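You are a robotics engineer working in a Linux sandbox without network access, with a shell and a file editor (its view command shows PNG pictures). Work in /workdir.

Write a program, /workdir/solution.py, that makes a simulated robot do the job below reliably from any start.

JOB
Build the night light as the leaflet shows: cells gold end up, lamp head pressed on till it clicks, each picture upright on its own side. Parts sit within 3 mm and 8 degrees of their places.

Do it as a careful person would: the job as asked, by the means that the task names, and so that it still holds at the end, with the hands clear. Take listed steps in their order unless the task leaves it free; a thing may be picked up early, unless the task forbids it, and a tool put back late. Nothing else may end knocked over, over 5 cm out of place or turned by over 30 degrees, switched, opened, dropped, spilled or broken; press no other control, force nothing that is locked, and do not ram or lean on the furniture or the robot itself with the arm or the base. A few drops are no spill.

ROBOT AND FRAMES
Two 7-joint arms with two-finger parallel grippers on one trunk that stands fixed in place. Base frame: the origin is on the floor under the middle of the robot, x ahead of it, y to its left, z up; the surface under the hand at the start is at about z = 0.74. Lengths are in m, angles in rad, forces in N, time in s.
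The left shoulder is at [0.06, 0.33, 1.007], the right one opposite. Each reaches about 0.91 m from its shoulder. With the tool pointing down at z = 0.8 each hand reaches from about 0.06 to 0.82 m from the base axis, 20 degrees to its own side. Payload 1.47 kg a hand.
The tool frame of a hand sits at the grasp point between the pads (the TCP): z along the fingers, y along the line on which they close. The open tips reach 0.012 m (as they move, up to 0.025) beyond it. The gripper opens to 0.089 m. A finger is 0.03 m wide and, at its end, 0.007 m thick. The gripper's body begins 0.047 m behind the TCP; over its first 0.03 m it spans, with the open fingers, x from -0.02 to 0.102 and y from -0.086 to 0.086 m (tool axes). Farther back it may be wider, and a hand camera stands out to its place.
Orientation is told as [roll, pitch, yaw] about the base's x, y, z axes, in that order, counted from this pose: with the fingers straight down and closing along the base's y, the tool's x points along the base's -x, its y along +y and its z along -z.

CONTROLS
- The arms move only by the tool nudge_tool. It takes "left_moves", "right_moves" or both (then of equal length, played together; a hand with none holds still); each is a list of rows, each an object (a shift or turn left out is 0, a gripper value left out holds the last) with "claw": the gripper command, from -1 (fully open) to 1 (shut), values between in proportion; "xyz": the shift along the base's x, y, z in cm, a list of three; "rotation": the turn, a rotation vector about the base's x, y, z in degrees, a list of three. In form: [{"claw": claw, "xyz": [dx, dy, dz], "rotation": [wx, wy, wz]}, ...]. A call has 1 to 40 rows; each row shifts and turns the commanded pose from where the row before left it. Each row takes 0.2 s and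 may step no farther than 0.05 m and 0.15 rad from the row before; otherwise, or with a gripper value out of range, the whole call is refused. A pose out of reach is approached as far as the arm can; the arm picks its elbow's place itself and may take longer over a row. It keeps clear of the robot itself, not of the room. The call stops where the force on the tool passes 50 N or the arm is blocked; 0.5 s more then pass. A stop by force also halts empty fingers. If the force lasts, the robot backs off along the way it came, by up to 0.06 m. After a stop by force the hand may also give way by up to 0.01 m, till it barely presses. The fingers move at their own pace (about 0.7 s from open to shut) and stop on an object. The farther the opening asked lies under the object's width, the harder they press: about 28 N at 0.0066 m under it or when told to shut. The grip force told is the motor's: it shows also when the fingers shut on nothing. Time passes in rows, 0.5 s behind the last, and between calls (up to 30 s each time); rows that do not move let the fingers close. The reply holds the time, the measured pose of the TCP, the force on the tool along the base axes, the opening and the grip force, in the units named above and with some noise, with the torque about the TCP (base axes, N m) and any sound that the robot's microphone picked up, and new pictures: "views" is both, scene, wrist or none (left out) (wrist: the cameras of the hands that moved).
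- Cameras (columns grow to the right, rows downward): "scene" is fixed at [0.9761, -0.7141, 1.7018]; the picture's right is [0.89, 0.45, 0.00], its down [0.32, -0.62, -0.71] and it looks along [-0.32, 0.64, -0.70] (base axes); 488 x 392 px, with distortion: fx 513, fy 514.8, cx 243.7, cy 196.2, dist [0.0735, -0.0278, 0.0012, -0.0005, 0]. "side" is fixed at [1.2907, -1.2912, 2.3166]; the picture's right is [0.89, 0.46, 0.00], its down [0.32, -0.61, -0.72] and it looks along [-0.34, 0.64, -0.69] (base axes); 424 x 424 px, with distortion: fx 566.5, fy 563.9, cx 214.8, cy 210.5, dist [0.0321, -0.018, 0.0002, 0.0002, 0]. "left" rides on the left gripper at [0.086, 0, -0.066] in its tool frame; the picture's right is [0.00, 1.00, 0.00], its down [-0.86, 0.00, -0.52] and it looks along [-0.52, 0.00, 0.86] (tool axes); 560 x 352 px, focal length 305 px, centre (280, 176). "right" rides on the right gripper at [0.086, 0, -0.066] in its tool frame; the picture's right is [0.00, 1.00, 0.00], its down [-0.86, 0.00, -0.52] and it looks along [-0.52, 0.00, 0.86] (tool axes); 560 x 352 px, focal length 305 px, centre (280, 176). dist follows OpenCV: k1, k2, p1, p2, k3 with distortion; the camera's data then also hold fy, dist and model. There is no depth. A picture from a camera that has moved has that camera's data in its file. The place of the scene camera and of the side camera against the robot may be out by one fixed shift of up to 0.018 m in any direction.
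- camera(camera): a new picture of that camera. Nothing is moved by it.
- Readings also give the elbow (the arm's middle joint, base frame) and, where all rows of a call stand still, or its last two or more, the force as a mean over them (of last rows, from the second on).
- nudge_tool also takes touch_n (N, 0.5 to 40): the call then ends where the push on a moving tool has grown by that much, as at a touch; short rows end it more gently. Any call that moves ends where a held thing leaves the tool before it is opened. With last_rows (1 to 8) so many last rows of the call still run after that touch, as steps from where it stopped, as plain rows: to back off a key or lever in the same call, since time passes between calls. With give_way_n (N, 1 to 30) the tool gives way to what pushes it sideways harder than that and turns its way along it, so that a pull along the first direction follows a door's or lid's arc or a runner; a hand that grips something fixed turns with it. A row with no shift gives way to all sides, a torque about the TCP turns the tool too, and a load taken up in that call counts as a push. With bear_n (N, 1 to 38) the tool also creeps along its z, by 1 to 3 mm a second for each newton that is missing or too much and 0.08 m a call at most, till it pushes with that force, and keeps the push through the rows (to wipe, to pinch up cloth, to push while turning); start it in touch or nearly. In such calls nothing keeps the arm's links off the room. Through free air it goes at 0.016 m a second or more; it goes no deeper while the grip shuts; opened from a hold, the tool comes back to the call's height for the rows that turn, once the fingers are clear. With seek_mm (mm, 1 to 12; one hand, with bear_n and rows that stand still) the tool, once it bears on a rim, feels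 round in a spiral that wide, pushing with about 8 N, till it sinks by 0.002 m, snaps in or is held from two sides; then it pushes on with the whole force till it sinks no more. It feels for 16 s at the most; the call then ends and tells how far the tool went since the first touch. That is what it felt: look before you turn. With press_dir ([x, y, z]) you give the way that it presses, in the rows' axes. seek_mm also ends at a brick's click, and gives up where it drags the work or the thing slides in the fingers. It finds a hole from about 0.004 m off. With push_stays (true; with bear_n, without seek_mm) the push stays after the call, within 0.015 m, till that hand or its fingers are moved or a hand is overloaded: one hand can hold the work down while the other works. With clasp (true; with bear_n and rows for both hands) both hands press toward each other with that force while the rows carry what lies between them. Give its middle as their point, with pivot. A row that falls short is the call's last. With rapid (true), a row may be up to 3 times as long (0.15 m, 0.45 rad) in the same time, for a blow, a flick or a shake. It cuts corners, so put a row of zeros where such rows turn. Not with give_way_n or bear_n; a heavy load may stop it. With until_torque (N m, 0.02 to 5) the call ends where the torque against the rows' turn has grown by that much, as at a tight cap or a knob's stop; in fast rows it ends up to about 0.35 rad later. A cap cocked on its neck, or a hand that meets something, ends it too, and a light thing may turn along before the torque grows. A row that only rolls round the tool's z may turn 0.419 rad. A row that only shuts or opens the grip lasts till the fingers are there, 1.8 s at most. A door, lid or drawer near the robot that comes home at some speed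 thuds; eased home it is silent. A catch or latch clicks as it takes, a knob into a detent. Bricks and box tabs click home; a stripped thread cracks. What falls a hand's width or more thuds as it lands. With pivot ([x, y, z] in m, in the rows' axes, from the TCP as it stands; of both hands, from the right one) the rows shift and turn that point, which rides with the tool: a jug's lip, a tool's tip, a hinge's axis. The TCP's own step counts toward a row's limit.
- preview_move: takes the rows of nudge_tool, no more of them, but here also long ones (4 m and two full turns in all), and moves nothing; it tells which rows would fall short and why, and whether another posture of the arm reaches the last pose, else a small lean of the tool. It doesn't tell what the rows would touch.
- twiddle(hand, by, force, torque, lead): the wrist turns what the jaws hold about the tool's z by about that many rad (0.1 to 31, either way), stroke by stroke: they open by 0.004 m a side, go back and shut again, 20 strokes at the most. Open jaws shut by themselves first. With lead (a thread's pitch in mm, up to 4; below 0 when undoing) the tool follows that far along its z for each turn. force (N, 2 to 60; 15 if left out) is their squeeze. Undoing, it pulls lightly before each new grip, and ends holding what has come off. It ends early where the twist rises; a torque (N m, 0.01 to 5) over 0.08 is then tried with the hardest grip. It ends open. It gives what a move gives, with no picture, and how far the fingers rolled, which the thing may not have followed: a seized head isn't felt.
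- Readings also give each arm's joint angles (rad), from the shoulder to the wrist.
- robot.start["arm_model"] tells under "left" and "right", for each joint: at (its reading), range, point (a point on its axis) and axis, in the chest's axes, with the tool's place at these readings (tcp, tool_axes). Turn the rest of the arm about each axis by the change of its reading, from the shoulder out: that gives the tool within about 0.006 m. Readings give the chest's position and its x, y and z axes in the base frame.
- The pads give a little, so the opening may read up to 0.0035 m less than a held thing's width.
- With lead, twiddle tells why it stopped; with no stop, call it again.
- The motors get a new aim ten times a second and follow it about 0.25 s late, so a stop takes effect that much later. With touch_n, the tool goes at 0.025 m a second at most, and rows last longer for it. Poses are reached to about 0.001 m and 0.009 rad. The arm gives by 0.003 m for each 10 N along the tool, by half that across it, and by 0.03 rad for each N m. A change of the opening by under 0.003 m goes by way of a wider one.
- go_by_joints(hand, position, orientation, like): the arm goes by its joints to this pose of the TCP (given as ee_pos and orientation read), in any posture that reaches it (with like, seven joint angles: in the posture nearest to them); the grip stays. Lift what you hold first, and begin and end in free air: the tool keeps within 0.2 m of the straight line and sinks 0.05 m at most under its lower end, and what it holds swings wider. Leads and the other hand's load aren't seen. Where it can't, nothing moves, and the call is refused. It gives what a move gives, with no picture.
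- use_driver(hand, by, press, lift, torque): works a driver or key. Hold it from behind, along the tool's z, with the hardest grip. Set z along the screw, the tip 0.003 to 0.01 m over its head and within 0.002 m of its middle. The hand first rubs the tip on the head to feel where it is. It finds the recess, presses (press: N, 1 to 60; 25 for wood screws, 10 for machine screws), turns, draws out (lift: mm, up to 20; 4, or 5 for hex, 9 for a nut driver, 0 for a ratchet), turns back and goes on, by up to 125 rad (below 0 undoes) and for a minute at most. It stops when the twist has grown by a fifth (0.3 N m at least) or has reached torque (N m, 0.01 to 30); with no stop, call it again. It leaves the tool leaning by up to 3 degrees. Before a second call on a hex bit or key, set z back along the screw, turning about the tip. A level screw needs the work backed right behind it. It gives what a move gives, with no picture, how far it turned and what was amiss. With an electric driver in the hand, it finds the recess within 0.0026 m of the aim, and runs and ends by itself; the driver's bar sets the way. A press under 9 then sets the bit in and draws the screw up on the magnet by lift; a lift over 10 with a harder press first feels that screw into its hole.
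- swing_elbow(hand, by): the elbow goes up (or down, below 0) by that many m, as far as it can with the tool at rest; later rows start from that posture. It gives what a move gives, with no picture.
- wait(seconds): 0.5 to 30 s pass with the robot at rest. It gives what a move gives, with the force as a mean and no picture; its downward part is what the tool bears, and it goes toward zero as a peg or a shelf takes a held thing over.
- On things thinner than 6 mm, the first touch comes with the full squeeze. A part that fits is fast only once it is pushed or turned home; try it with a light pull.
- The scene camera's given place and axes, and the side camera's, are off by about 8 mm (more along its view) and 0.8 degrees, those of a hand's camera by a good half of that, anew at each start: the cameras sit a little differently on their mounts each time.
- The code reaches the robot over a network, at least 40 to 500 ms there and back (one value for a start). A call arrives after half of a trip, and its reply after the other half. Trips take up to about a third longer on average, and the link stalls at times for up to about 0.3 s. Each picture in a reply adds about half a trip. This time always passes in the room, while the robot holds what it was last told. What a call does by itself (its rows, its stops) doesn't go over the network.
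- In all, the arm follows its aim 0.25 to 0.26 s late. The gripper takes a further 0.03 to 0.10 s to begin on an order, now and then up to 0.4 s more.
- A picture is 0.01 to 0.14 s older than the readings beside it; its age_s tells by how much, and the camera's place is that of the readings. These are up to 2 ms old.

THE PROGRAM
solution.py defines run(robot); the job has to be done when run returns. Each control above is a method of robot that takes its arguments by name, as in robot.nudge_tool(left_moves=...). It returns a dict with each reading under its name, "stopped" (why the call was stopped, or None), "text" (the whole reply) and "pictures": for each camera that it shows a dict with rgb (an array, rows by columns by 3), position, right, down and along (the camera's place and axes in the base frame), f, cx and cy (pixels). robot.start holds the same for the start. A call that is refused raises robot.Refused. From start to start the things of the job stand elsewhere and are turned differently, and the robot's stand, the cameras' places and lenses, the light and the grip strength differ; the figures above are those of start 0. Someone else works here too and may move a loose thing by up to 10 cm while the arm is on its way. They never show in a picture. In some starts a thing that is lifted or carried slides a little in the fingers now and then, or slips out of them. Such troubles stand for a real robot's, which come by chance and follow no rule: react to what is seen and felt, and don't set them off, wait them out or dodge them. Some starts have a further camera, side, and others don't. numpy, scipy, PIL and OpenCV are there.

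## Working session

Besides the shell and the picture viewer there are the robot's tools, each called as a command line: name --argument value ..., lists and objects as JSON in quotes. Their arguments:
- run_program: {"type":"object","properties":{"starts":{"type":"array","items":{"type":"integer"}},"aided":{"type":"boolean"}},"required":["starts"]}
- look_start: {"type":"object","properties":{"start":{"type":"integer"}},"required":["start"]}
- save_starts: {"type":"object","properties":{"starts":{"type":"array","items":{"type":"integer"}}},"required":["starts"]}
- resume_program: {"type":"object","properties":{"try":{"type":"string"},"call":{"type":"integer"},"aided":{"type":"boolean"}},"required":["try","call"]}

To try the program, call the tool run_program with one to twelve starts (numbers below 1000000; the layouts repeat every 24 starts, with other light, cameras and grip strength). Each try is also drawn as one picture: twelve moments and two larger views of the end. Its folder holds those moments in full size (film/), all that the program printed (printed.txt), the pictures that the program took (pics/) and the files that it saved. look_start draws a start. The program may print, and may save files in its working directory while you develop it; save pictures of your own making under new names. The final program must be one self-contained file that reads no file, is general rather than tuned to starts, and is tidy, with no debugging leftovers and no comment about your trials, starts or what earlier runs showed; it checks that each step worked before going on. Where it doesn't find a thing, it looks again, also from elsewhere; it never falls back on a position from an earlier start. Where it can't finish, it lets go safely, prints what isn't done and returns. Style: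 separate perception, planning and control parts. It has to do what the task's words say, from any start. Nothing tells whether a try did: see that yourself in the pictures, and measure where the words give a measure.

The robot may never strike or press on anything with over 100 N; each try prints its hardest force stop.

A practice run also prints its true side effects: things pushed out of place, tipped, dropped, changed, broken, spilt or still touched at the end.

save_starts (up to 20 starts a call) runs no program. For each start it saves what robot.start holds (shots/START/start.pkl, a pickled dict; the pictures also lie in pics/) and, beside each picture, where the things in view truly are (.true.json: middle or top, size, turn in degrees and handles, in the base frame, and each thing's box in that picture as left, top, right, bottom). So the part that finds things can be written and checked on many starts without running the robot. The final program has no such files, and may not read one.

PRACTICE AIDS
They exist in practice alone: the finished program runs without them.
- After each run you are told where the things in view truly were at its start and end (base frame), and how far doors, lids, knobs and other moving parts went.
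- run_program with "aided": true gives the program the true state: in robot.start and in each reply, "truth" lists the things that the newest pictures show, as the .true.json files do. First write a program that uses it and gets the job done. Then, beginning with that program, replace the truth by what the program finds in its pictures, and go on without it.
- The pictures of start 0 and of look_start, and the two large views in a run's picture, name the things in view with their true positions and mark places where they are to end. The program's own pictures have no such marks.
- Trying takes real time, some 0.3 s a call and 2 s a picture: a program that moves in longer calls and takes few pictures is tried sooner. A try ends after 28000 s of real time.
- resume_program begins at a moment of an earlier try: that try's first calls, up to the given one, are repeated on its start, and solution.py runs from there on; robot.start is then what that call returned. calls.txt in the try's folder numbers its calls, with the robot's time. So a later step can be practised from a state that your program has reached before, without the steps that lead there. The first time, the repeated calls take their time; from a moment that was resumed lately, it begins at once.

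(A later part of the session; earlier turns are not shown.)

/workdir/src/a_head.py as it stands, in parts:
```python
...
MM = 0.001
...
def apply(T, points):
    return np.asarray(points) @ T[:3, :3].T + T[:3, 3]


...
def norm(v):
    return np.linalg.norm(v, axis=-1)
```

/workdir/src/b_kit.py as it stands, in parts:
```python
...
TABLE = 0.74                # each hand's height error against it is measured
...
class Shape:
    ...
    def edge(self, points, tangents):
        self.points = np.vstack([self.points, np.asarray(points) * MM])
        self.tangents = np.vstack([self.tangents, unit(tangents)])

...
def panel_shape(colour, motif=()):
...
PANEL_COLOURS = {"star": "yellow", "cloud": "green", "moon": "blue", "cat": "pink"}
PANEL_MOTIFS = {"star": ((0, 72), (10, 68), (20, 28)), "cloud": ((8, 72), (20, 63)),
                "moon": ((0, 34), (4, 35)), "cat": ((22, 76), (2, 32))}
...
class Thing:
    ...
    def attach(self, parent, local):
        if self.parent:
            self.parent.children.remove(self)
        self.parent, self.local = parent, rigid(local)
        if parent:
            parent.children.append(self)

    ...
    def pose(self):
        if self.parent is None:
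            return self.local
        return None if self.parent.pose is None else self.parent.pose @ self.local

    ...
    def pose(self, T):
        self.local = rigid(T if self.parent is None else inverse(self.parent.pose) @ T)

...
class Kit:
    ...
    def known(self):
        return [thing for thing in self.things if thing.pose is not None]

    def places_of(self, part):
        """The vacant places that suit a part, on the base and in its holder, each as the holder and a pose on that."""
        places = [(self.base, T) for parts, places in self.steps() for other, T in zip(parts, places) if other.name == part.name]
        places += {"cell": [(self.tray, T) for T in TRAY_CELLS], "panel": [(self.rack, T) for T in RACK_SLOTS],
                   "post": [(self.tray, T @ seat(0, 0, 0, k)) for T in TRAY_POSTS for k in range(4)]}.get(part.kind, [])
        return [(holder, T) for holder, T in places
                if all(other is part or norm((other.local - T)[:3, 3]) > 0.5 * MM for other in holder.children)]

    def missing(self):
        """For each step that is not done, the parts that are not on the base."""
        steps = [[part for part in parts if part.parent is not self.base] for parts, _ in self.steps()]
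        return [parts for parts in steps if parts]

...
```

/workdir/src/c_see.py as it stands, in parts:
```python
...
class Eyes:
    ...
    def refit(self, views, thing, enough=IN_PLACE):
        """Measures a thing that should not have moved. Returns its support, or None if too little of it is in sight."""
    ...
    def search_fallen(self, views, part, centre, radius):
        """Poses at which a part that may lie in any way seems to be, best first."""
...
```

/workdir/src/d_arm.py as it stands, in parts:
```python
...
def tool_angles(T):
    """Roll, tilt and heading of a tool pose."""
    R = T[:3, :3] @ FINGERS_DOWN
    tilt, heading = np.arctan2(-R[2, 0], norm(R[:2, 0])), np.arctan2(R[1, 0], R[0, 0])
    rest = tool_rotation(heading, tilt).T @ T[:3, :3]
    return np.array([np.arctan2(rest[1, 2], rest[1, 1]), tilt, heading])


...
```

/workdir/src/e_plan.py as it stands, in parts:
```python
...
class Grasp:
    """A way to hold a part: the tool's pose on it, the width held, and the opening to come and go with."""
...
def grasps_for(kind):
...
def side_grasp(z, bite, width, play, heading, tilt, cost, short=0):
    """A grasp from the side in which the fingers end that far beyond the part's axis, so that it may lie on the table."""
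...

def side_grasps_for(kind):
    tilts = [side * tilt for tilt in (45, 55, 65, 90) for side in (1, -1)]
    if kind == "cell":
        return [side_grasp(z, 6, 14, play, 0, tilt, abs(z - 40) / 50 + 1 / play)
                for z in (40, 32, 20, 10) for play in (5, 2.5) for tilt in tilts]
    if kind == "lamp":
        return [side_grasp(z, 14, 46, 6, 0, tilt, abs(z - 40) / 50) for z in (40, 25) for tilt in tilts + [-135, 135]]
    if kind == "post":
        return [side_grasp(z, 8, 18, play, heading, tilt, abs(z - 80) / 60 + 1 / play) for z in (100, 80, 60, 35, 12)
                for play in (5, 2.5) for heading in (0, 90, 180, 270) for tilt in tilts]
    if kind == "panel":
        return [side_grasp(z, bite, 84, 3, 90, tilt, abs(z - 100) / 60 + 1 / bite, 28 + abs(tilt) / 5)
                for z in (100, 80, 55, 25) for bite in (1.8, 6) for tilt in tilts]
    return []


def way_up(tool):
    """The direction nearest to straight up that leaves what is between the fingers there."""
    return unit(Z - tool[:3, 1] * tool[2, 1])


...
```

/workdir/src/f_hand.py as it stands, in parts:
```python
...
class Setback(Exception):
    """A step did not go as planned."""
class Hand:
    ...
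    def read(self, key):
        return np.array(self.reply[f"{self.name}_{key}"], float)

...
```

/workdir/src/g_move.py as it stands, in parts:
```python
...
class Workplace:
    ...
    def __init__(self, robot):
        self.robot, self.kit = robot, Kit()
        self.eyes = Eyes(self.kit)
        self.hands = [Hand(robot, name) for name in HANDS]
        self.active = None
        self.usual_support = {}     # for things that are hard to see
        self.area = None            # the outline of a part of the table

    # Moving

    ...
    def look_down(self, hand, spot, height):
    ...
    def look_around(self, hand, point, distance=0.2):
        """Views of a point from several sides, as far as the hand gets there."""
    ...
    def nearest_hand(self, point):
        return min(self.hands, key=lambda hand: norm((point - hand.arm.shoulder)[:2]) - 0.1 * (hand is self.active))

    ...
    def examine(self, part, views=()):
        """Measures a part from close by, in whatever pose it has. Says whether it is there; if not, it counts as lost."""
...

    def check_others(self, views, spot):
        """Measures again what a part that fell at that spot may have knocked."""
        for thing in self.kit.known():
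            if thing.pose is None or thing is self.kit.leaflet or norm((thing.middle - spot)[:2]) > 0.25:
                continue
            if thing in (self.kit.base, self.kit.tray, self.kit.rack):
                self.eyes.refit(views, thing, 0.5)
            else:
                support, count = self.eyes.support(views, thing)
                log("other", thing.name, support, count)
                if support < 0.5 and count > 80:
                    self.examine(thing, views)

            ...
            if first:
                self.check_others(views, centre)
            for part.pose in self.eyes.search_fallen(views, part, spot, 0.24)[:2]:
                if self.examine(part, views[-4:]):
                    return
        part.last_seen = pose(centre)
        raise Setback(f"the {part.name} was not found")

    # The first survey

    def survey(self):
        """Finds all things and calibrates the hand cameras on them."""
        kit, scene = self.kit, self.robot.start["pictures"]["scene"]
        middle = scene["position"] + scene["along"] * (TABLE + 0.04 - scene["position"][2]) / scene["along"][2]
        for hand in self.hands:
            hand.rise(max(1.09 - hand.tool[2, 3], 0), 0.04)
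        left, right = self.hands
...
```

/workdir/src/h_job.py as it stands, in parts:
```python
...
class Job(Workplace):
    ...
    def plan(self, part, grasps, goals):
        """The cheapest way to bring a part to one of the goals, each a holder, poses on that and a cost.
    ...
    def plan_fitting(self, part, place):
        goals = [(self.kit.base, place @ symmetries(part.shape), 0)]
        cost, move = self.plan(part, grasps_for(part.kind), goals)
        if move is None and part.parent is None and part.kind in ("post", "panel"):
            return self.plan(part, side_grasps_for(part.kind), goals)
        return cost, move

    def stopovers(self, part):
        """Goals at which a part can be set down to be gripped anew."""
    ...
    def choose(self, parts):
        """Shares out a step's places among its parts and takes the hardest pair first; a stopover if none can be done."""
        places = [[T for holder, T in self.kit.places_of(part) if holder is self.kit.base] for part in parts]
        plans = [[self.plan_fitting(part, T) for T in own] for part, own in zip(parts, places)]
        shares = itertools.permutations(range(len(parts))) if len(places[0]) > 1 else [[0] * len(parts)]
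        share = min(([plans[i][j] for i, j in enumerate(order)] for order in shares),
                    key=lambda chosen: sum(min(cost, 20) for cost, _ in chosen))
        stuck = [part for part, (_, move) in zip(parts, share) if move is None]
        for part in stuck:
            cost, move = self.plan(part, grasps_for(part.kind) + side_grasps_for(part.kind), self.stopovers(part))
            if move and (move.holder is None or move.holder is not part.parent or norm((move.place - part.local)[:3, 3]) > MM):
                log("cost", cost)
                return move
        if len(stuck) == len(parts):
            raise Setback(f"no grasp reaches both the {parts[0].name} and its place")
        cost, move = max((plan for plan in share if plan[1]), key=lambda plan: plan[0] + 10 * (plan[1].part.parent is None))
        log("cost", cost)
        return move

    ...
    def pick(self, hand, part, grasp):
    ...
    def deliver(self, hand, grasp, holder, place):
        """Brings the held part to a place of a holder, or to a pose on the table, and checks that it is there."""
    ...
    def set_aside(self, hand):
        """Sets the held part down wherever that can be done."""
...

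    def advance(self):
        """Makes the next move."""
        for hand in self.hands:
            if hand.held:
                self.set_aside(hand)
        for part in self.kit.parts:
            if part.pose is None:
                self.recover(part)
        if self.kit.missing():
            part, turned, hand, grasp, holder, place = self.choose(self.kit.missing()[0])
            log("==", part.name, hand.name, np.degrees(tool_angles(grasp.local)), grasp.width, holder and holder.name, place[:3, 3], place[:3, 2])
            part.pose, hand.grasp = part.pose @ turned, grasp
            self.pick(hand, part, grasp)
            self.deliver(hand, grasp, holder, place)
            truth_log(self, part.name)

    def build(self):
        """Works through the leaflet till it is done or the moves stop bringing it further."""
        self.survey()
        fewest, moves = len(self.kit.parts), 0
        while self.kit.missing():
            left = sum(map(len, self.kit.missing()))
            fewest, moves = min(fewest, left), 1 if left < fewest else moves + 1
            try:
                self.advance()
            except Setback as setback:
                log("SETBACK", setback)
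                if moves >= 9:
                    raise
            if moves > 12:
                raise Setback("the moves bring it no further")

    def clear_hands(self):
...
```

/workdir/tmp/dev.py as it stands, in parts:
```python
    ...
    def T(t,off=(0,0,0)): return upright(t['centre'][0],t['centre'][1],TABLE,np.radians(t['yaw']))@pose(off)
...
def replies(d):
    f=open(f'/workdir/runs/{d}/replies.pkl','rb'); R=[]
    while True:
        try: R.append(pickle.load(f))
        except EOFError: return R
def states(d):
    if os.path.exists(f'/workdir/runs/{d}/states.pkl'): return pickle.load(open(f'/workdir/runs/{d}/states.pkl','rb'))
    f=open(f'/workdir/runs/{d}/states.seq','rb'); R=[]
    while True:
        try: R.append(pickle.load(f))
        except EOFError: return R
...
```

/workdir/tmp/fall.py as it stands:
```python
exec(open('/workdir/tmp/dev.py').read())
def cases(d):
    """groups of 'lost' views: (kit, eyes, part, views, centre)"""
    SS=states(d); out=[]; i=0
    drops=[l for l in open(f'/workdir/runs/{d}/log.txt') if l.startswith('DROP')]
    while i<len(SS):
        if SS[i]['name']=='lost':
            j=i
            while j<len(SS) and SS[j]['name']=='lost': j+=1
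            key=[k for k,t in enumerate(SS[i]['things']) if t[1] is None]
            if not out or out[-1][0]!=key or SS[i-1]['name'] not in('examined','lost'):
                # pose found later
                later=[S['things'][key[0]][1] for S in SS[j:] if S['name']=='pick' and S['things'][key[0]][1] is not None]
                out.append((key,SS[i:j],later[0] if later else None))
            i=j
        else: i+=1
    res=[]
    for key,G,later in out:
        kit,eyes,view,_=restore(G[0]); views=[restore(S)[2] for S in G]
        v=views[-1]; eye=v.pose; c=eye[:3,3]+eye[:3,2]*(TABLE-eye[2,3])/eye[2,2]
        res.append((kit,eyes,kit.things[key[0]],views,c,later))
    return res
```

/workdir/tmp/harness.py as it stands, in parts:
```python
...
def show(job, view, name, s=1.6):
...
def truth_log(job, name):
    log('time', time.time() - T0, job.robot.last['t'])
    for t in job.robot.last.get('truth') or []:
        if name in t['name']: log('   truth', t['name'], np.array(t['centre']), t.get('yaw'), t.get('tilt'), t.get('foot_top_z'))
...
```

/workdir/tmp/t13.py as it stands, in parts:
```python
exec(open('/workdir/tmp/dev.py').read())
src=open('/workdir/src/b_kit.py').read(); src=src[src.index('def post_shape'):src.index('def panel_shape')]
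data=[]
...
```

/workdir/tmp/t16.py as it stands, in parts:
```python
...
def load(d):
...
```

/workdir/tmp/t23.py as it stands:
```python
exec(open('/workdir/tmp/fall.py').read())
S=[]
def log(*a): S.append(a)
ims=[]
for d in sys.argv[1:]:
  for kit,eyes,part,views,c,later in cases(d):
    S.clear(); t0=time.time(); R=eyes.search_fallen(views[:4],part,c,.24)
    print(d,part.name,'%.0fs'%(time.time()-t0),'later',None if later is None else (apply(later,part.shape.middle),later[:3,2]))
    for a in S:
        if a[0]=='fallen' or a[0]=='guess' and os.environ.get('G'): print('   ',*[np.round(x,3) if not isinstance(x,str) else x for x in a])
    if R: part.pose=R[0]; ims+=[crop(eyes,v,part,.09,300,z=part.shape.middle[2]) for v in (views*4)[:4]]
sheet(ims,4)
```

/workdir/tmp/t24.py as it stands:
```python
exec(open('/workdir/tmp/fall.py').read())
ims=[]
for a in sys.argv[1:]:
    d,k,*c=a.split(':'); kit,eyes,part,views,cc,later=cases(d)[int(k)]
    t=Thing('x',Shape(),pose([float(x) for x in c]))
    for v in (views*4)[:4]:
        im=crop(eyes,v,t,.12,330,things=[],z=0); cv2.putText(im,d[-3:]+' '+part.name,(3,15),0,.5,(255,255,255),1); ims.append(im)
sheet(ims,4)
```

View /workdir/tmp/m.png

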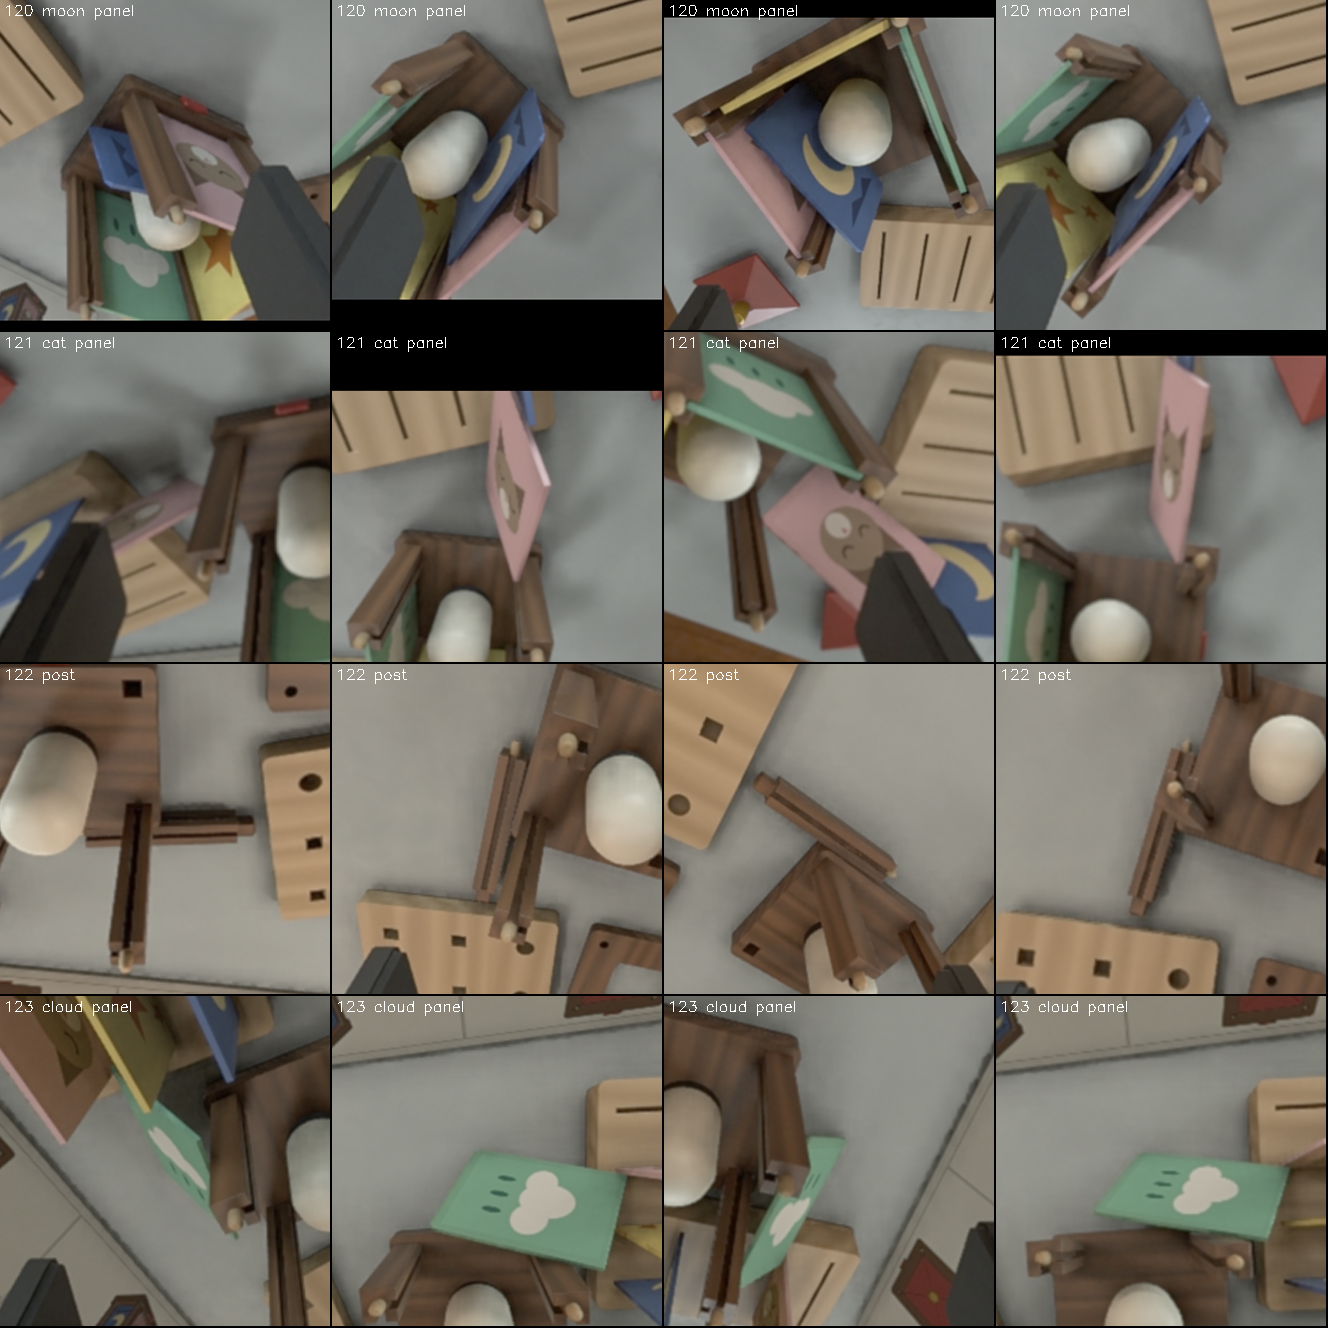

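```bash
cd /workdir && for d in 013_start105 013_start109; do grep -B5 "^LOST" runs/$d/log.txt | cut -c1-230; done; grep -B12 -A22 "SETBACK the right arm fell short" runs/015_start126/log.txt | cut -c1-200; grep -A12 Traceback runs/015_start124/log.txt | tail -8;  python3 tmp/t24.py 015_start124:0:.591:.048:.8 015_start125:1:.608:.02:.79 015_start127:1:.543:.065:.8
```

```text
   shown 8 held
      #68 r 3r [  0.   0. 100.]   -> [448.3 124.8 923.1] F [-0.8  0.7 -0.7] g 0.0146  t 185.8 
      #69 r 0r [0 0 0]  go_by_joints e[-0.8  1.4  0.3] q[ 0.56  0.72  0.04  1.13 -0.03  1.29 -1.86] -> [610.5  32.5 923.6] F [ 0.9  0.  -0.2] g 0.0001 stopped (right hand): the held thing left the tool; the commanded pose t 190 
SETBACK the cell slipped out of the fingers
SETBACK the cell slipped out of the fingers
LOST cell [0.6053 0.0362 0.8708] , -0.2]
   shown 24 held
      #128 l 4r [  0.   0. 140.]   -> [ 297.7  537.8 1025.6] F [0.5 0.8 0.1] g 0.0179  t 252.9 
      #129 l 0r [0 0 0]  go_by_joints e[-2.1  0.2  0.3] q[-0.39  0.05  0.02  1.81 -0.    1.28 -0.22] -> [ 519.9  509.7 1027.3] F [-0.1 -0.5  0.8] g 0 stopped (left hand): the held thing left the tool; the commanded pose  t 255.2 h
SETBACK the post slipped out of the fingers
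SETBACK the post slipped out of the fingers
LOST post [0.5189 0.5101 0.9182] : [0.01, -0.01, -0.02]
      #398 r 0r [0 0 0]  go_by_joints e[ 0.2  0.1 -0. ] q[ 0.35  0.52 -0.01  1.72  0.    0.91 -0.07] -> [ 608.  -130.4  837. ] F [-0.7 -0.1  0.1] g 0.089  t 874.1 
      #399 r 1r [0 0 0] (0.2944)  -> [ 608.  -130.4  836.9] F [-0.  0. -0.] g 0.0316  t 875.4 
      #400 r 1r [0. 0. 0.]  {'views': 'wrist'} -> [ 608.  -130.4  836.9] F [0.4 0.1 0.2] g 0.0316  t 876.4 
follow roof [ 0.29   -0.0165 -0.    ] 0.04352 0.9388 162
   shown 99 pick
      #401 r 9r [  0.   -0.  -40.1]  {'touch_n': 4} -> [ 607.8 -131.   796.8] F [ 0.4 -0.3 -0.1] g 0.0316  t 879.2 
      #402 r 1r [0 0 0] (1)  -> [ 607.6 -131.   796.9] F [ 0.1 -0.   0. ] g 0.0182  t 880.4 
gripped 0.0182 [ 0.6  -0.04 57.41] [ 0.    0.   57.33]
      #403 r 5r [-0.  0. 20.]   -> [ 608.4 -130.2  816.3] F [ 0.8 -0.8 -0.3] g 0.0002  t 882.1 
SETBACK the roof slipped out of the fingers
STEP call 403
      #404 r 0r [0 0 0]  go_by_joints e[  -2.    89.8 -148.4] q[ 0.35  0.55 -0.    1.73  0.    0.86 -0.07] -> [ 608.3 -130.3  816. ] F [-0.1 -0.2 -0.5] g 0.0002 stopped (right hand): the held thing le
SETBACK the right arm fell short: stopped (right hand): the held thing left the tool; the commanded pose is now the measured one
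STEP call 404
      #405 r 0r [0 0 0]  go_by_joints e[ 0.1 -0.6  0.3] q[ 0.24  0.31 -0.06  1.66  0.02  1.18  1.74] -> [ 610.4 -220.7  964.7] F [ 0.9  0.4 -0.4] g 0.0002  t 886.2 
      #406 r 1r [0 0 0] (-1)  -> [ 610.5 -220.6  964.5] F [-0.2  0.1 -0. ] g 0.0889  t 887.7 
      #407 r 1r [0. 0. 0.]  {'views': 'wrist'} -> [ 610.5 -220.6  964.5] F [ 0.1  0.1 -0. ] g 0.0889  t 888.7 
      #408 r 0r [0 0 0]  go_by_joints e[0.5 0.1 0.3] q[ 0.34  0.81  0.02  0.86 -0.02  1.47  0.  ] -> [693.1 -99.3 964.8] F [0.  0.3 1.1] g 0.0889  t 891.8 
      #409 r 1r [0. 0. 0.]  {'views': 'wrist'} -> [692.9 -99.  964.2] F [ 0.  -0.1 -0.1] g 0.0889  t 892.8 
      #410 r 0r [0 0 0]  go_by_joints e[-0.2  0.2  0.5] q[ 0.47  0.3   0.03  1.66 -0.01  1.18 -1.75] -> [551.7 -60.6 965. ] F [ 0.   0.5 -0.1] g 0.0889  t 895.8 
      #411 r 1r [0. 0. 0.]  {'views': 'wrist'} -> [552.  -60.5 964.8] F [ 0.1 -0.  -0. ] g 0.0889  t 896.8 
      #412 r 0r [0 0 0]  go_by_joints e[-0.5 -0.3 -0.4] q[ 0.43 -0.13 -0.08  2.22 -0.02  0.51  0.02] -> [ 570.6 -144.4 1028.3] F [ 0.2 -1.2  0.4] g 0.0889  t 899.9 
      #413 r 1r [0. 0. 0.]  {'views': 'wrist'} -> [ 570.7 -144.2 1028.5] F [-0.2  0.   0.2] g 0.0889  t 900.9 
   shown 100 lost
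   shown 101 lost
   shown 102 lost
   shown 103 lost
follow base [-0.0139  0.0655 -0.    ] 0.06206 0.7747 1097
follow panel holder [-0.0036  0.0485 -0.    ] 0.00207 0.9475 343
other cell 0 0
other cell 0 0
other lamp 1 36
other post 0.6547 78
other post 0.7656 161
other post 0.9412 181
    self.advance()
    ~~~~~~~~~~~~^^
  File "solution.py", line 2114, in _adv
    save_job(job, 'step'); log('STEP call', job.robot.n); return _advance(job)
                                                                 ~~~~~~~~^^^^^
  File "solution.py", line 2014, in advance
    part, turned, hand, grasp, holder, place = self.choose(self.kit.missing()[0])
                                               ~~~~~~~~~~~^^^^^^^^^^^^^^^^^^^^^^^
```

View /workdir/tmp/m.png

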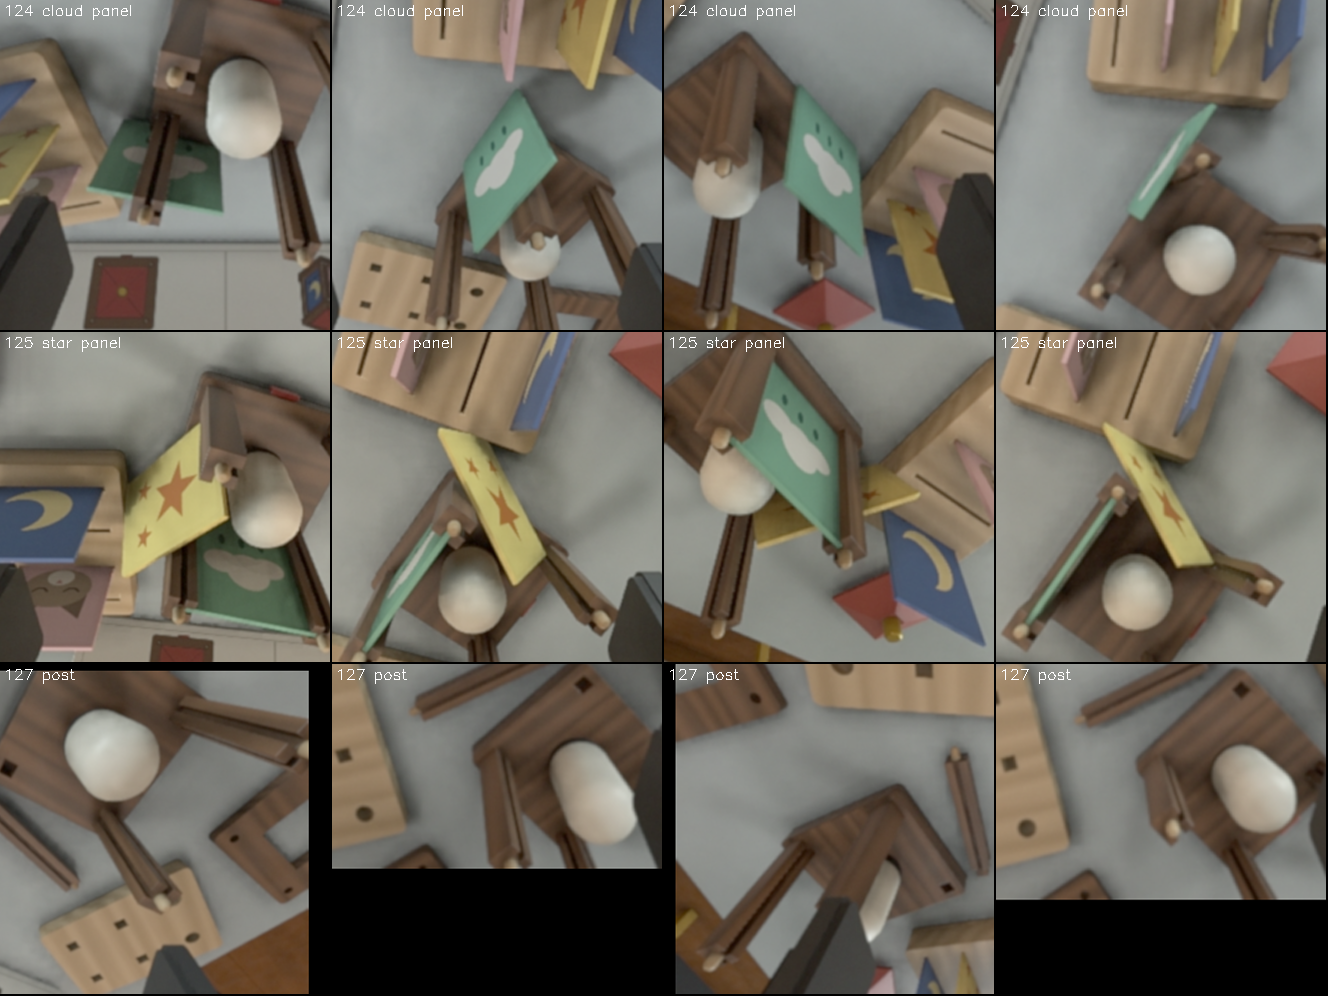

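```bash
cd /workdir && for s in 120 121 123 124 125 127; do echo "-- $s"; grep -v "^      #" runs/015_start$s/log.txt | sed -n '/^DROP \(.*panel\|top frame\)/,$p' | grep -E "^(DROP|SETBACK|examined|settled|==|placed|fallen|made|other.* 0\.[0-6]|Setback|solution.Setback)" | head -19 | cut -c1-130; done
```

```text
-- 120
DROP moon panel 2 18 [ 0.686  -0.0712  0.956 ]
SETBACK the moon panel slipped out of the fingers
other post 0.4458 244
made out (0.7 0.52 0.49 0.54 0.39 0.47)
examined post 0.6965 [ 0.5236 -0.012   0.8136] [-0.0236 -0.0645  0.9976]
settled None [ 0.5236 -0.012   0.8136] [-0.0236 -0.0645  0.9976]
other post 0.3624 470
made out (0.74 0.74 0.33 0.58 0.23 0.52)
examined post 0.7392 [ 0.6111 -0.0464  0.8135] [-0.0266 -0.0696  0.9972]
settled None [ 0.6111 -0.0464  0.8135] [-0.0266 -0.0696  0.9972]
other cat panel 0.314 147
made out (0.66 0.45)
examined cat panel 0.7235 [ 0.5686 -0.03    0.8145] [-0.0307 -0.0741  0.9968]
settled None [ 0.5686 -0.03    0.8145] [-0.0307 -0.0741  0.9968]
made out (0.78 0.79)
fallen [ 0.5923 -0.0179  0.8009] [-0.9795  0.2015  0.0026] 0.8308 0.7991
made out (0.8 0.75)
examined moon panel 0.8032 [ 0.5919 -0.0178  0.8008] [-0.9801  0.1985 -0.0079]
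settled None [ 0.5919 -0.0178  0.8008] [-0.9801  0.1985 -0.0079]
-- 121
DROP cat panel 5 9 [ 0.5746 -0.0094  0.9406]
SETBACK the cat panel slipped out of the fingers
other post 0.3703 482
made out (0.73 0.56 0.74 0.59 0.54 0.51)
examined post 0.7358 [ 0.5217 -0.0146  0.813 ] [-0.0344 -0.021   0.9992]
settled None [ 0.5217 -0.0146  0.813 ] [-0.0344 -0.021   0.9992]
other moon panel 0.5777 102
made out (0.64 0.75)
fallen [ 0.5919 -0.0486  0.8016] [ 0.5576 -0.573   0.6007] 0.9067 0.9168
made out (0.75 0.64)
examined cat panel 0.9108 [ 0.5917 -0.0482  0.8022] [ 0.5637 -0.5767  0.5913]
settled None [ 0.5917 -0.0482  0.8022] [ 0.5637 -0.5767  0.5913]
== post left [ 0. -0. 90.] 0.018 base [ 0.047 -0.047  0.02 ] [0. 0. 1.]
SETBACK the post does not go into its place
placed -0.132 0.937 1
== post left [ 0. -0. 90.] 0.018 base [ 0.047 -0.047  0.02 ] [0. 0. 1.]
placed 15.97 0.2634 1
placed 9.842 0.2879 3
SETBACK the post does not sit in its place
-- 123
DROP cloud panel 6 8 [0.6564 0.057  0.942 ]
SETBACK the cloud panel slipped out of the fingers
other post 0.4 511
made out (0.68 0.47 0.45 0.52 0.41 0.4)
examined post 0.6832 [0.6563 0.02   0.8134] [-0.058  -0.0485  0.9971]
settled None [0.6563 0.02   0.8134] [-0.058  -0.0485  0.9971]
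other star panel 0.4592 214
made out (0.81 0.7)
examined star panel 0.9286 [ 0.7258 -0.048   0.8004] [-0.0122 -0.0084  0.9999]
settled panel holder [ 0.7264 -0.0475  0.8005] [-0.  0.  1.]
made out (0.81 0.69)
fallen [0.6843 0.0496 0.7871] [ 0.3934 -0.8529  0.3433] 0.8467 0.8468
made out (0.81 0.69)
examined cloud panel 0.84 [0.6838 0.0496 0.7875] [ 0.3919 -0.8522  0.3465]
settled None [0.6838 0.0496 0.7875] [ 0.3919 -0.8522  0.3465]
== post left [ 0. -0.  0.] 0.018 base [0.047 0.047 0.02 ] [0. 0. 1.]
placed 3.02 0.2561 1
placed 0.09153 0.2962 3
SETBACK the post does not sit in its place
-- 124
DROP cloud panel 4 8 [0.631  0.0514 0.9356]
SETBACK the cloud panel slipped out of the fingers
other post 0.3565 446
made out (0.57 0.38 0.44 0.34 0.25 0.29)
examined post 0.5666 [0.5791 0.0354 0.8133] [-0.0633 -0.0357  0.9974]
made out (0.61 0.59)
fallen [0.589  0.0471 0.7924] [-0.1086 -0.0786  0.991 ] 0.7398 0.692
made out (0.29 0.18)
fallen [0.5765 0.0557 0.8046] [ 0.5068 -0.861  -0.0422] 0.447 0.4229
made out (0.5 0.43)
fallen [0.5887 0.0505 0.805 ] [ 0.0619 -0.0316 -0.9976] 0.442 0.5177
made out (0.29 0.21)
fallen [0.5895 0.0318 0.8041] [-0.4834  0.8754  0.0015] 0.4329 0.4256
fallen [0.5914 0.0343 0.7922] [-0.24    0.5027  0.8305] 0 0
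fallen [0.5936 0.0351 0.7772] [ 0.2542 -0.7962  0.549 ] 0 0
fallen [0.5842 0.0531 0.7854] [ 0.0995 -0.3749  0.9217] 0 0
fallen [0.5829 0.0294 0.8033] [0.0477 0.3322 0.942 ] 0.3915 0.3915
made out (0.71 0.68)
examined cloud panel 0.7516 [0.5899 0.0467 0.794 ] [-0.1141 -0.0632  0.9915]
-- 125
DROP star panel 3 11 [0.671  0.0131 0.9494]
SETBACK the star panel slipped out of the fingers
other post 0.581 461
other post 0.3694 478
made out (0.75 0.46 0.5 0.58 0.4 0.47)
examined post 0.7534 [0.5382 0.0016 0.8129] [ 0.0113 -0.0161  0.9998]
settled base [0.5381 0.003  0.813 ] [ 0. -0.  1.]
made out (0.56 0.62)
fallen [0.6069 0.0208 0.7927] [-0.9601 -0.0121  0.2795] 0.7112 0.7064
fallen [0.615  0.0184 0.7813] [0.9469 0.2288 0.2258] 0 0
fallen [0.6247 0.0205 0.7746] [0.3475 0.27   0.898 ] 0 0
made out (0.4 0.41)
fallen [0.6039 0.0212 0.7995] [-0.9087 -0.0034  0.4173] 0.5091 0.5728
fallen [0.612  0.0237 0.7876] [ 0.1395 -0.2209 -0.9653] 0 0
fallen [0.6231 0.0388 0.8015] [ 0.9947 -0.0334  0.0973] 0.3438 0.3438
fallen [0.6222 0.02   0.8142] [-0.031  -0.1145 -0.9929] 0.4121 0.4121
made out (0.27 0.22)
fallen [0.6143 0.0214 0.8248] [ 0.4323 -0.0233 -0.9014] 0.4231 0.4269
made out (0.64 0.55)
-- 127
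DROP top frame 5 9 [0.5117 0.0854 0.9058]
SETBACK the top frame slipped out of the fingers
other roof 0.6978 270
made out (0.8 0.6)
fallen [0.5439 0.066  0.7988] [-0.3322  0.9432 -0.0059] 0.8033 0.8033
made out (0.76 0.67)
examined top frame 0.7644 [0.5437 0.066  0.7992] [-0.3316  0.9434 -0.0047]
settled None [0.5437 0.066  0.801 ] [-0.3316  0.9434 -0.    ]
SETBACK no grasp reaches both the top frame and its place
SETBACK no grasp reaches both the top frame and its place
SETBACK no grasp reaches both the top frame and its place
SETBACK no grasp reaches both the top frame and its place
SETBACK no grasp reaches both the top frame and its place
SETBACK no grasp reaches both the top frame and its place
SETBACK no grasp reaches both the top frame and its place
SETBACK no grasp reaches both the top frame and its place
```

```bash
cd /workdir
python3 - <<'EOF'
p='/workdir/src/e_plan.py'; s=open(p).read()
a=s.index("def side_grasps_for(kind):"); b=s.index("def way_up(tool):")
s=s[:a]+'''def pinch(x, z, tilt):
    """A grasp on a panel's faces at any point near its edge."""
    grasp = Grasp((x, 0, z), 10, 3, 5, 0, tilt, short=(abs(x) + abs(tilt) > 15) * (126 - z + abs(tilt) / 5))
    grasp.cost = 1 + (tilt / 70) ** 2 + abs(x) / 60 + (96 - z) / 40
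    return grasp


def rescue_grasps_for(kind):
    """Further grasps, for a part that lies or leans."""
    tilts = [side * tilt for tilt in (45, 55, 65, 90, 115, 135) for side in (1, -1)]
    if kind == "cell":
        return [side_grasp(z, 6, 14, play, 0, tilt, abs(z - 40) / 50 + 1 / play)
                for z in (40, 32, 20, 10) for play in (5, 2.5) for tilt in tilts]
    if kind == "lamp":
        return [side_grasp(z, 14, 46, 6, 0, tilt, abs(z - 40) / 50) for z in (40, 25) for tilt in tilts]
    if kind == "post":
        return [side_grasp(z, 8, 18, play, heading, tilt, abs(z - 80) / 60 + 1 / play) for z in (100, 80, 60, 35, 8)
                for play in (5, 2.5) for heading in (0, 90, 180, 270) for tilt in tilts]
    if kind == "panel":
        spots = [(0, 96, 0, 45), (-30, 97, 0, 15), (30, 97, 0, 105), (30, 75, 45, 135), (30, 50, 60, 135)]
        return ([side_grasp(z, bite, 84, 3, 90, tilt, abs(z - 100) / 60 + 1 / bite, 28 + abs(tilt) / 5)
                 for z in (100, 80, 55, 25) for bite in (1.8, 6) for tilt in tilts]
                + [pinch(side * x, z, side * tilt) for x, z, least, most in spots
                   for tilt in range(least, most + 1, 15) for side in (1, -1)])
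    if kind == "frame":
        return [Grasp((x, 45.5, 6), 4, 31, 5, heading, tilt, cost=abs(x) / 20)
                for x in (0, -10, 10) for heading in (0, 180) for tilt in (0, 20, -20, 40, -40, 55)]
    return []


'''+s[b:]
open(p,'w').write(s)

p='/workdir/src/b_kit.py'; s=open(p).read()
s=s.replace('''        return [(holder, T) for holder, T in places
                if all(other is part or norm((other.local - T)[:3, 3]) > 0.5 * MM for other in holder.children)]
''','''        feet = np.array([other.pose[:3, 3] for other in self.known() if other.kind == part.kind and other is not part])
        return [(holder, T) for holder, T in places if np.all(norm(feet.reshape(-1, 3) - (holder.pose @ T)[:3, 3]) > 8 * MM)]
''')
open(p,'w').write(s)

p='/workdir/src/g_move.py'; s=open(p).read()
a=s.index("    def check_others(self, views, spot):"); b=s.index("    # The first survey")
s=s[:a]+'''    def check_others(self, views, fallen, spot):
        """Notes the parts that another one has knocked when it fell at that spot."""
        for part in self.kit.parts:
            if part is not fallen and part.pose is not None and norm((part.middle - spot)[:2]) < 0.25:
                support, count = self.eyes.support(views, part)
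                log("other", part.name, support, count)
                if support < 0.5 and count > 80:
                    holder, place = part.parent, part.local
                    if not self.examine(part, views[-4:]):
                        part.attach(holder, place)
                    elif part.parent:
                        continue
                    self.knocked[part] = fallen

    def recover(self, part):
        """Looks for a lost part, first where it was last seen and then all around."""
        centre, views = apply(part.last_seen, part.shape.middle) * (1, 1, 0) + Z * TABLE, []
        for x, y in ((0, 0), (-0.1, 0.1), (-0.1, -0.1), (0.1, -0.1), (0.1, 0.1), (0, 0.25), (0, -0.25)):
            spot = centre + (x, y, 0)
            new = self.look_around(self.nearest_hand(spot), spot, 0.34)
            views += new + [self.look_down(self.nearest_hand(spot), spot, 1.13)]
            for view in views[-len(new) - 1:]: show(self, view, "lost")
            for holder in (self.kit.base, self.kit.tray, self.kit.rack):
                self.eyes.refit(views, holder, 0.5)
            for part.pose in self.eyes.search_fallen(views, part, spot, 0.24)[:2]:
                if self.examine(part, views[-4:]):
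                    self.check_others(views, part, centre)
                    return
            if not x and not y:
                self.check_others(views, part, centre)
        part.last_seen = pose(centre)
        raise Setback(f"the {part.name} was not found")

'''+s[b:]
s=s.replace('''        self.area = None            # the outline of a part of the table
''','''        self.area = None            # the outline of a part of the table
        self.knocked = {}           # parts that may be pushed askew, each with the part that fell against it
''')
open(p,'w').write(s)

p='/workdir/src/h_job.py'; s=open(p).read()
s=s.replace('''        if move is None and part.parent is None and part.kind in ("post", "panel"):
            return self.plan(part, side_grasps_for(part.kind), goals)
        return cost, move
''','''        if move is None and part.parent is None and part.kind in ("post", "panel", "frame"):
            return self.plan(part, rescue_grasps_for(part.kind), goals)
        return cost, move

    def plan_stopover(self, part):
        """The cheapest move that sets a part down elsewhere, or None."""
        goals = [(holder, poses, cost) for holder, poses, cost in self.stopovers(part)
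                 if holder is None or holder is not part.parent or norm((poses[0] - part.local)[:3, 3]) > MM]
        cost, move = self.plan(part, grasps_for(part.kind) + rescue_grasps_for(part.kind), goals)
        log("cost", cost)
        return move
''')
s=s.replace('''            cost, move = self.plan(part, grasps_for(part.kind) + side_grasps_for(part.kind), self.stopovers(part))
            if move and (move.holder is None or move.holder is not part.parent or norm((move.place - part.local)[:3, 3]) > MM):
                log("cost", cost)
                return move
''','''            if move := self.plan_stopover(part):
                return move
''')
a=s.index("    def advance(self):"); b=s.index("    def build(self):")
s=s[:a]+'''    def carry_out(self, move):
        part, turned, hand, grasp, holder, place = move
        log("==", part.name, hand.name, np.degrees(tool_angles(grasp.local)), grasp.width, holder and holder.name, place[:3, 3], place[:3, 2])
        part.pose, hand.grasp = part.pose @ turned, grasp
        self.pick(hand, part, grasp)
        self.deliver(hand, grasp, holder, place)
        truth_log(self, part.name)

    def relieve_knocked(self):
        """Takes away what has fallen against other parts, and sees whether those have sprung back."""
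        for fallen in set(self.knocked.values()):
            if fallen.parent is None and (move := self.plan_stopover(fallen)):
                self.carry_out(move)
            elif fallen.parent is None:
                self.carry_out(self.choose([fallen]))
        while self.knocked:
            part, _ = self.knocked.popitem()
            if part.pose is not None:
                self.examine(part)

    def advance(self):
        """Makes the next move."""
        for hand in self.hands:
            if hand.held:
                self.set_aside(hand)
        lost = [part for part in self.kit.parts if part.pose is None]
        if lost:
            self.recover(lost[0])
        elif self.knocked:
            self.relieve_knocked()
        else:
            self.carry_out(self.choose(self.kit.missing()[0]))

'''+s[b:]
s=s.replace('''        while self.kit.missing():
            left = sum(map(len, self.kit.missing()))
            fewest, moves = min(fewest, left), 1 if left < fewest else moves + 1
            try:
                self.advance()
            except Setback as setback:
                log("SETBACK", setback)
                if moves >= 9:
                    raise
            if moves > 12:
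                raise Setback("the moves bring it no further")
''','''        while self.kit.missing() or self.knocked:
            left = sum(map(len, self.kit.missing()))
            fewest, moves = min(fewest, left), 1 if left < fewest else moves + 1
            try:
                self.advance()
            except Setback as setback:
                log("SETBACK", setback)
                if moves >= 14:
                    raise
            if moves > 20:
                raise Setback("the moves bring it no further")
''')
open(p,'w').write(s)
EOF
cat > tmp/pl.py <<'EOF'
"""planning on a saved job state: pl.py RUN STEP"""
exec(open('/workdir/tmp/dev.py').read())
for f in sorted(glob.glob('/workdir/src/[g-h]_*.py')): exec(compile(open(f).read(),f,'exec'))
def log(*a): pass
def seq(p):
    f=open(p,'rb'); R=[]
    while True:
        try: R.append(pickle.load(f))
        except EOFError: return R
class Rb:
    def __init__(s,start): s.start=start
def load_job(d,J):
    start=pickle.load(open(f'/workdir/runs/{d}/replies.pkl','rb'))[2]; job=Job(Rb(start)); kit=job.kit; T=kit.things
    for t,(name,local,p,seen) in zip(T,J['things']):
        t.attach(None if p is None else T[p],local); t.name=name; t.last_seen=seen
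        if name.endswith(' panel'): k=name.split()[0]; t.shape=panel_shape(PANEL_COLOURS[k],PANEL_MOTIFS[k]); kit.panels[k]=t
    job.area=J['area']; return job
def desc(m):
    if m is None: return None
    tool=m.part.pose@m.turned@m.grasp.local
    return f"{m.hand.name} grasp {np.degrees(tool_angles(m.grasp.local)).round()} at {(apply(m.grasp.local,Z*.012)*1000).round()} w{m.grasp.width} tool {np.degrees(tool_angles(tool)).round()} -> {m.holder and m.holder.name} {m.place[:3,3]} {m.place[:3,2]}"
if __name__=='__main__':
  for a in sys.argv[1:]:
    d,name=a.split(':'); JS=seq(f'/workdir/runs/{d}/jobs.seq')
    i=[i for i,J in enumerate(JS) if any(t[1] is None and name in t[0] for t in J['things'])][0]
    k=[k for k,t in enumerate(JS[i]['things']) if t[1] is None][0]
    S=[S for S in states(d) if S['name']=='examined' and S['things'][k][1] is not None and S['things'][k][2] is None]
    S=[s for s in S if all(np.allclose(s['things'][k][1],x['things'][k][1]) for x in [s])]
    job=load_job(d,JS[i]); S0=[s for s in states(d) if s['name']=='lost' and s['things'][k][1] is None][0]
    SS=states(d); j=[n for n,s in enumerate(SS) if s['name']=='lost' and s['things'][k][1] is None][0]
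    s=[s for s in SS[j:] if s['things'][k][1] is not None][0]
    for t,(n,P,p) in zip(job.kit.things,s['things']):
        if p is None and P is not None: t.attach(None,P)
    part=job.kit.things[k]; t0=time.time()
    print(d,part.name,part.middle,part.pose[:3,2]); print('   stop',desc(job.plan_stopover(part)),'%.0fs'%(time.time()-t0))
    print('   fit ',[desc(job.plan_fitting(part,T)[1]) for h,T in job.kit.places_of(part) if h is job.kit.base],'%.0fs'%(time.time()-t0))
EOF
python3 tmp/pl.py 015_start120:panel 015_start121:panel 015_start122:post 015_start123:panel 015_start124:panel 015_start125:panel 015_start127:frame
```

```text
015_start120 moon panel [ 0.592 -0.018  0.801] [-0.98   0.199 -0.008]
   stop None 1s
   fit  [None] 3s
015_start121 cat panel [ 0.592 -0.048  0.802] [ 0.564 -0.577  0.591]
   stop right grasp [ 0. 30.  0.] at [ 31.   0. 100.] w0.003 tool [-19. -21. 154.] -> panel holder [0.    0.02  0.006] [0. 0. 1.] 1s
   fit  ['right grasp [ 0. 30.  0.] at [ 31.   0. 100.] w0.003 tool [-19. -21. 154.] -> base [ 0.    -0.047  0.02 ] [0. 0. 1.]'] 3s
015_start122 post [0.565 0.099 0.749] [ 0.664 -0.747 -0.   ]
   stop None 5s
   fit  [None] 10s
015_start123 cloud panel [0.684 0.05  0.788] [ 0.392 -0.852  0.347]
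   stop None 2s
   fit  [None] 3s
015_start124 cloud panel [0.59  0.047 0.794] [-0.114 -0.063  0.991]
   stop left grasp [ 0. 15.  0.] at [ 31.   0. 100.] w0.003 tool [ -8.  15. 118.] -> panel holder [ 0.    -0.06   0.006] [0. 0. 1.] 2s
   fit  ['left grasp [ 0. 27. 90.] at [-0. -2. 97.] w0.084 tool [-0. 20. 30.] -> base [0.    0.047 0.02 ] [0. 0. 1.]'] 3s
015_start125 star panel [0.607 0.021 0.793] [-0.961 -0.013  0.275]
   stop None 1s
   fit  [None] 2s
015_start127 top frame [0.544 0.066 0.801] [-0.332  0.943 -0.   ]
   stop None 0s
   fit  ['left grasp [  0. -40. 180.] at [ 5. 46. 12.] w0.031 tool [ -0.  50. 109.] -> base [0.   0.   0.13] [0. 0. 1.]'] 1s
```

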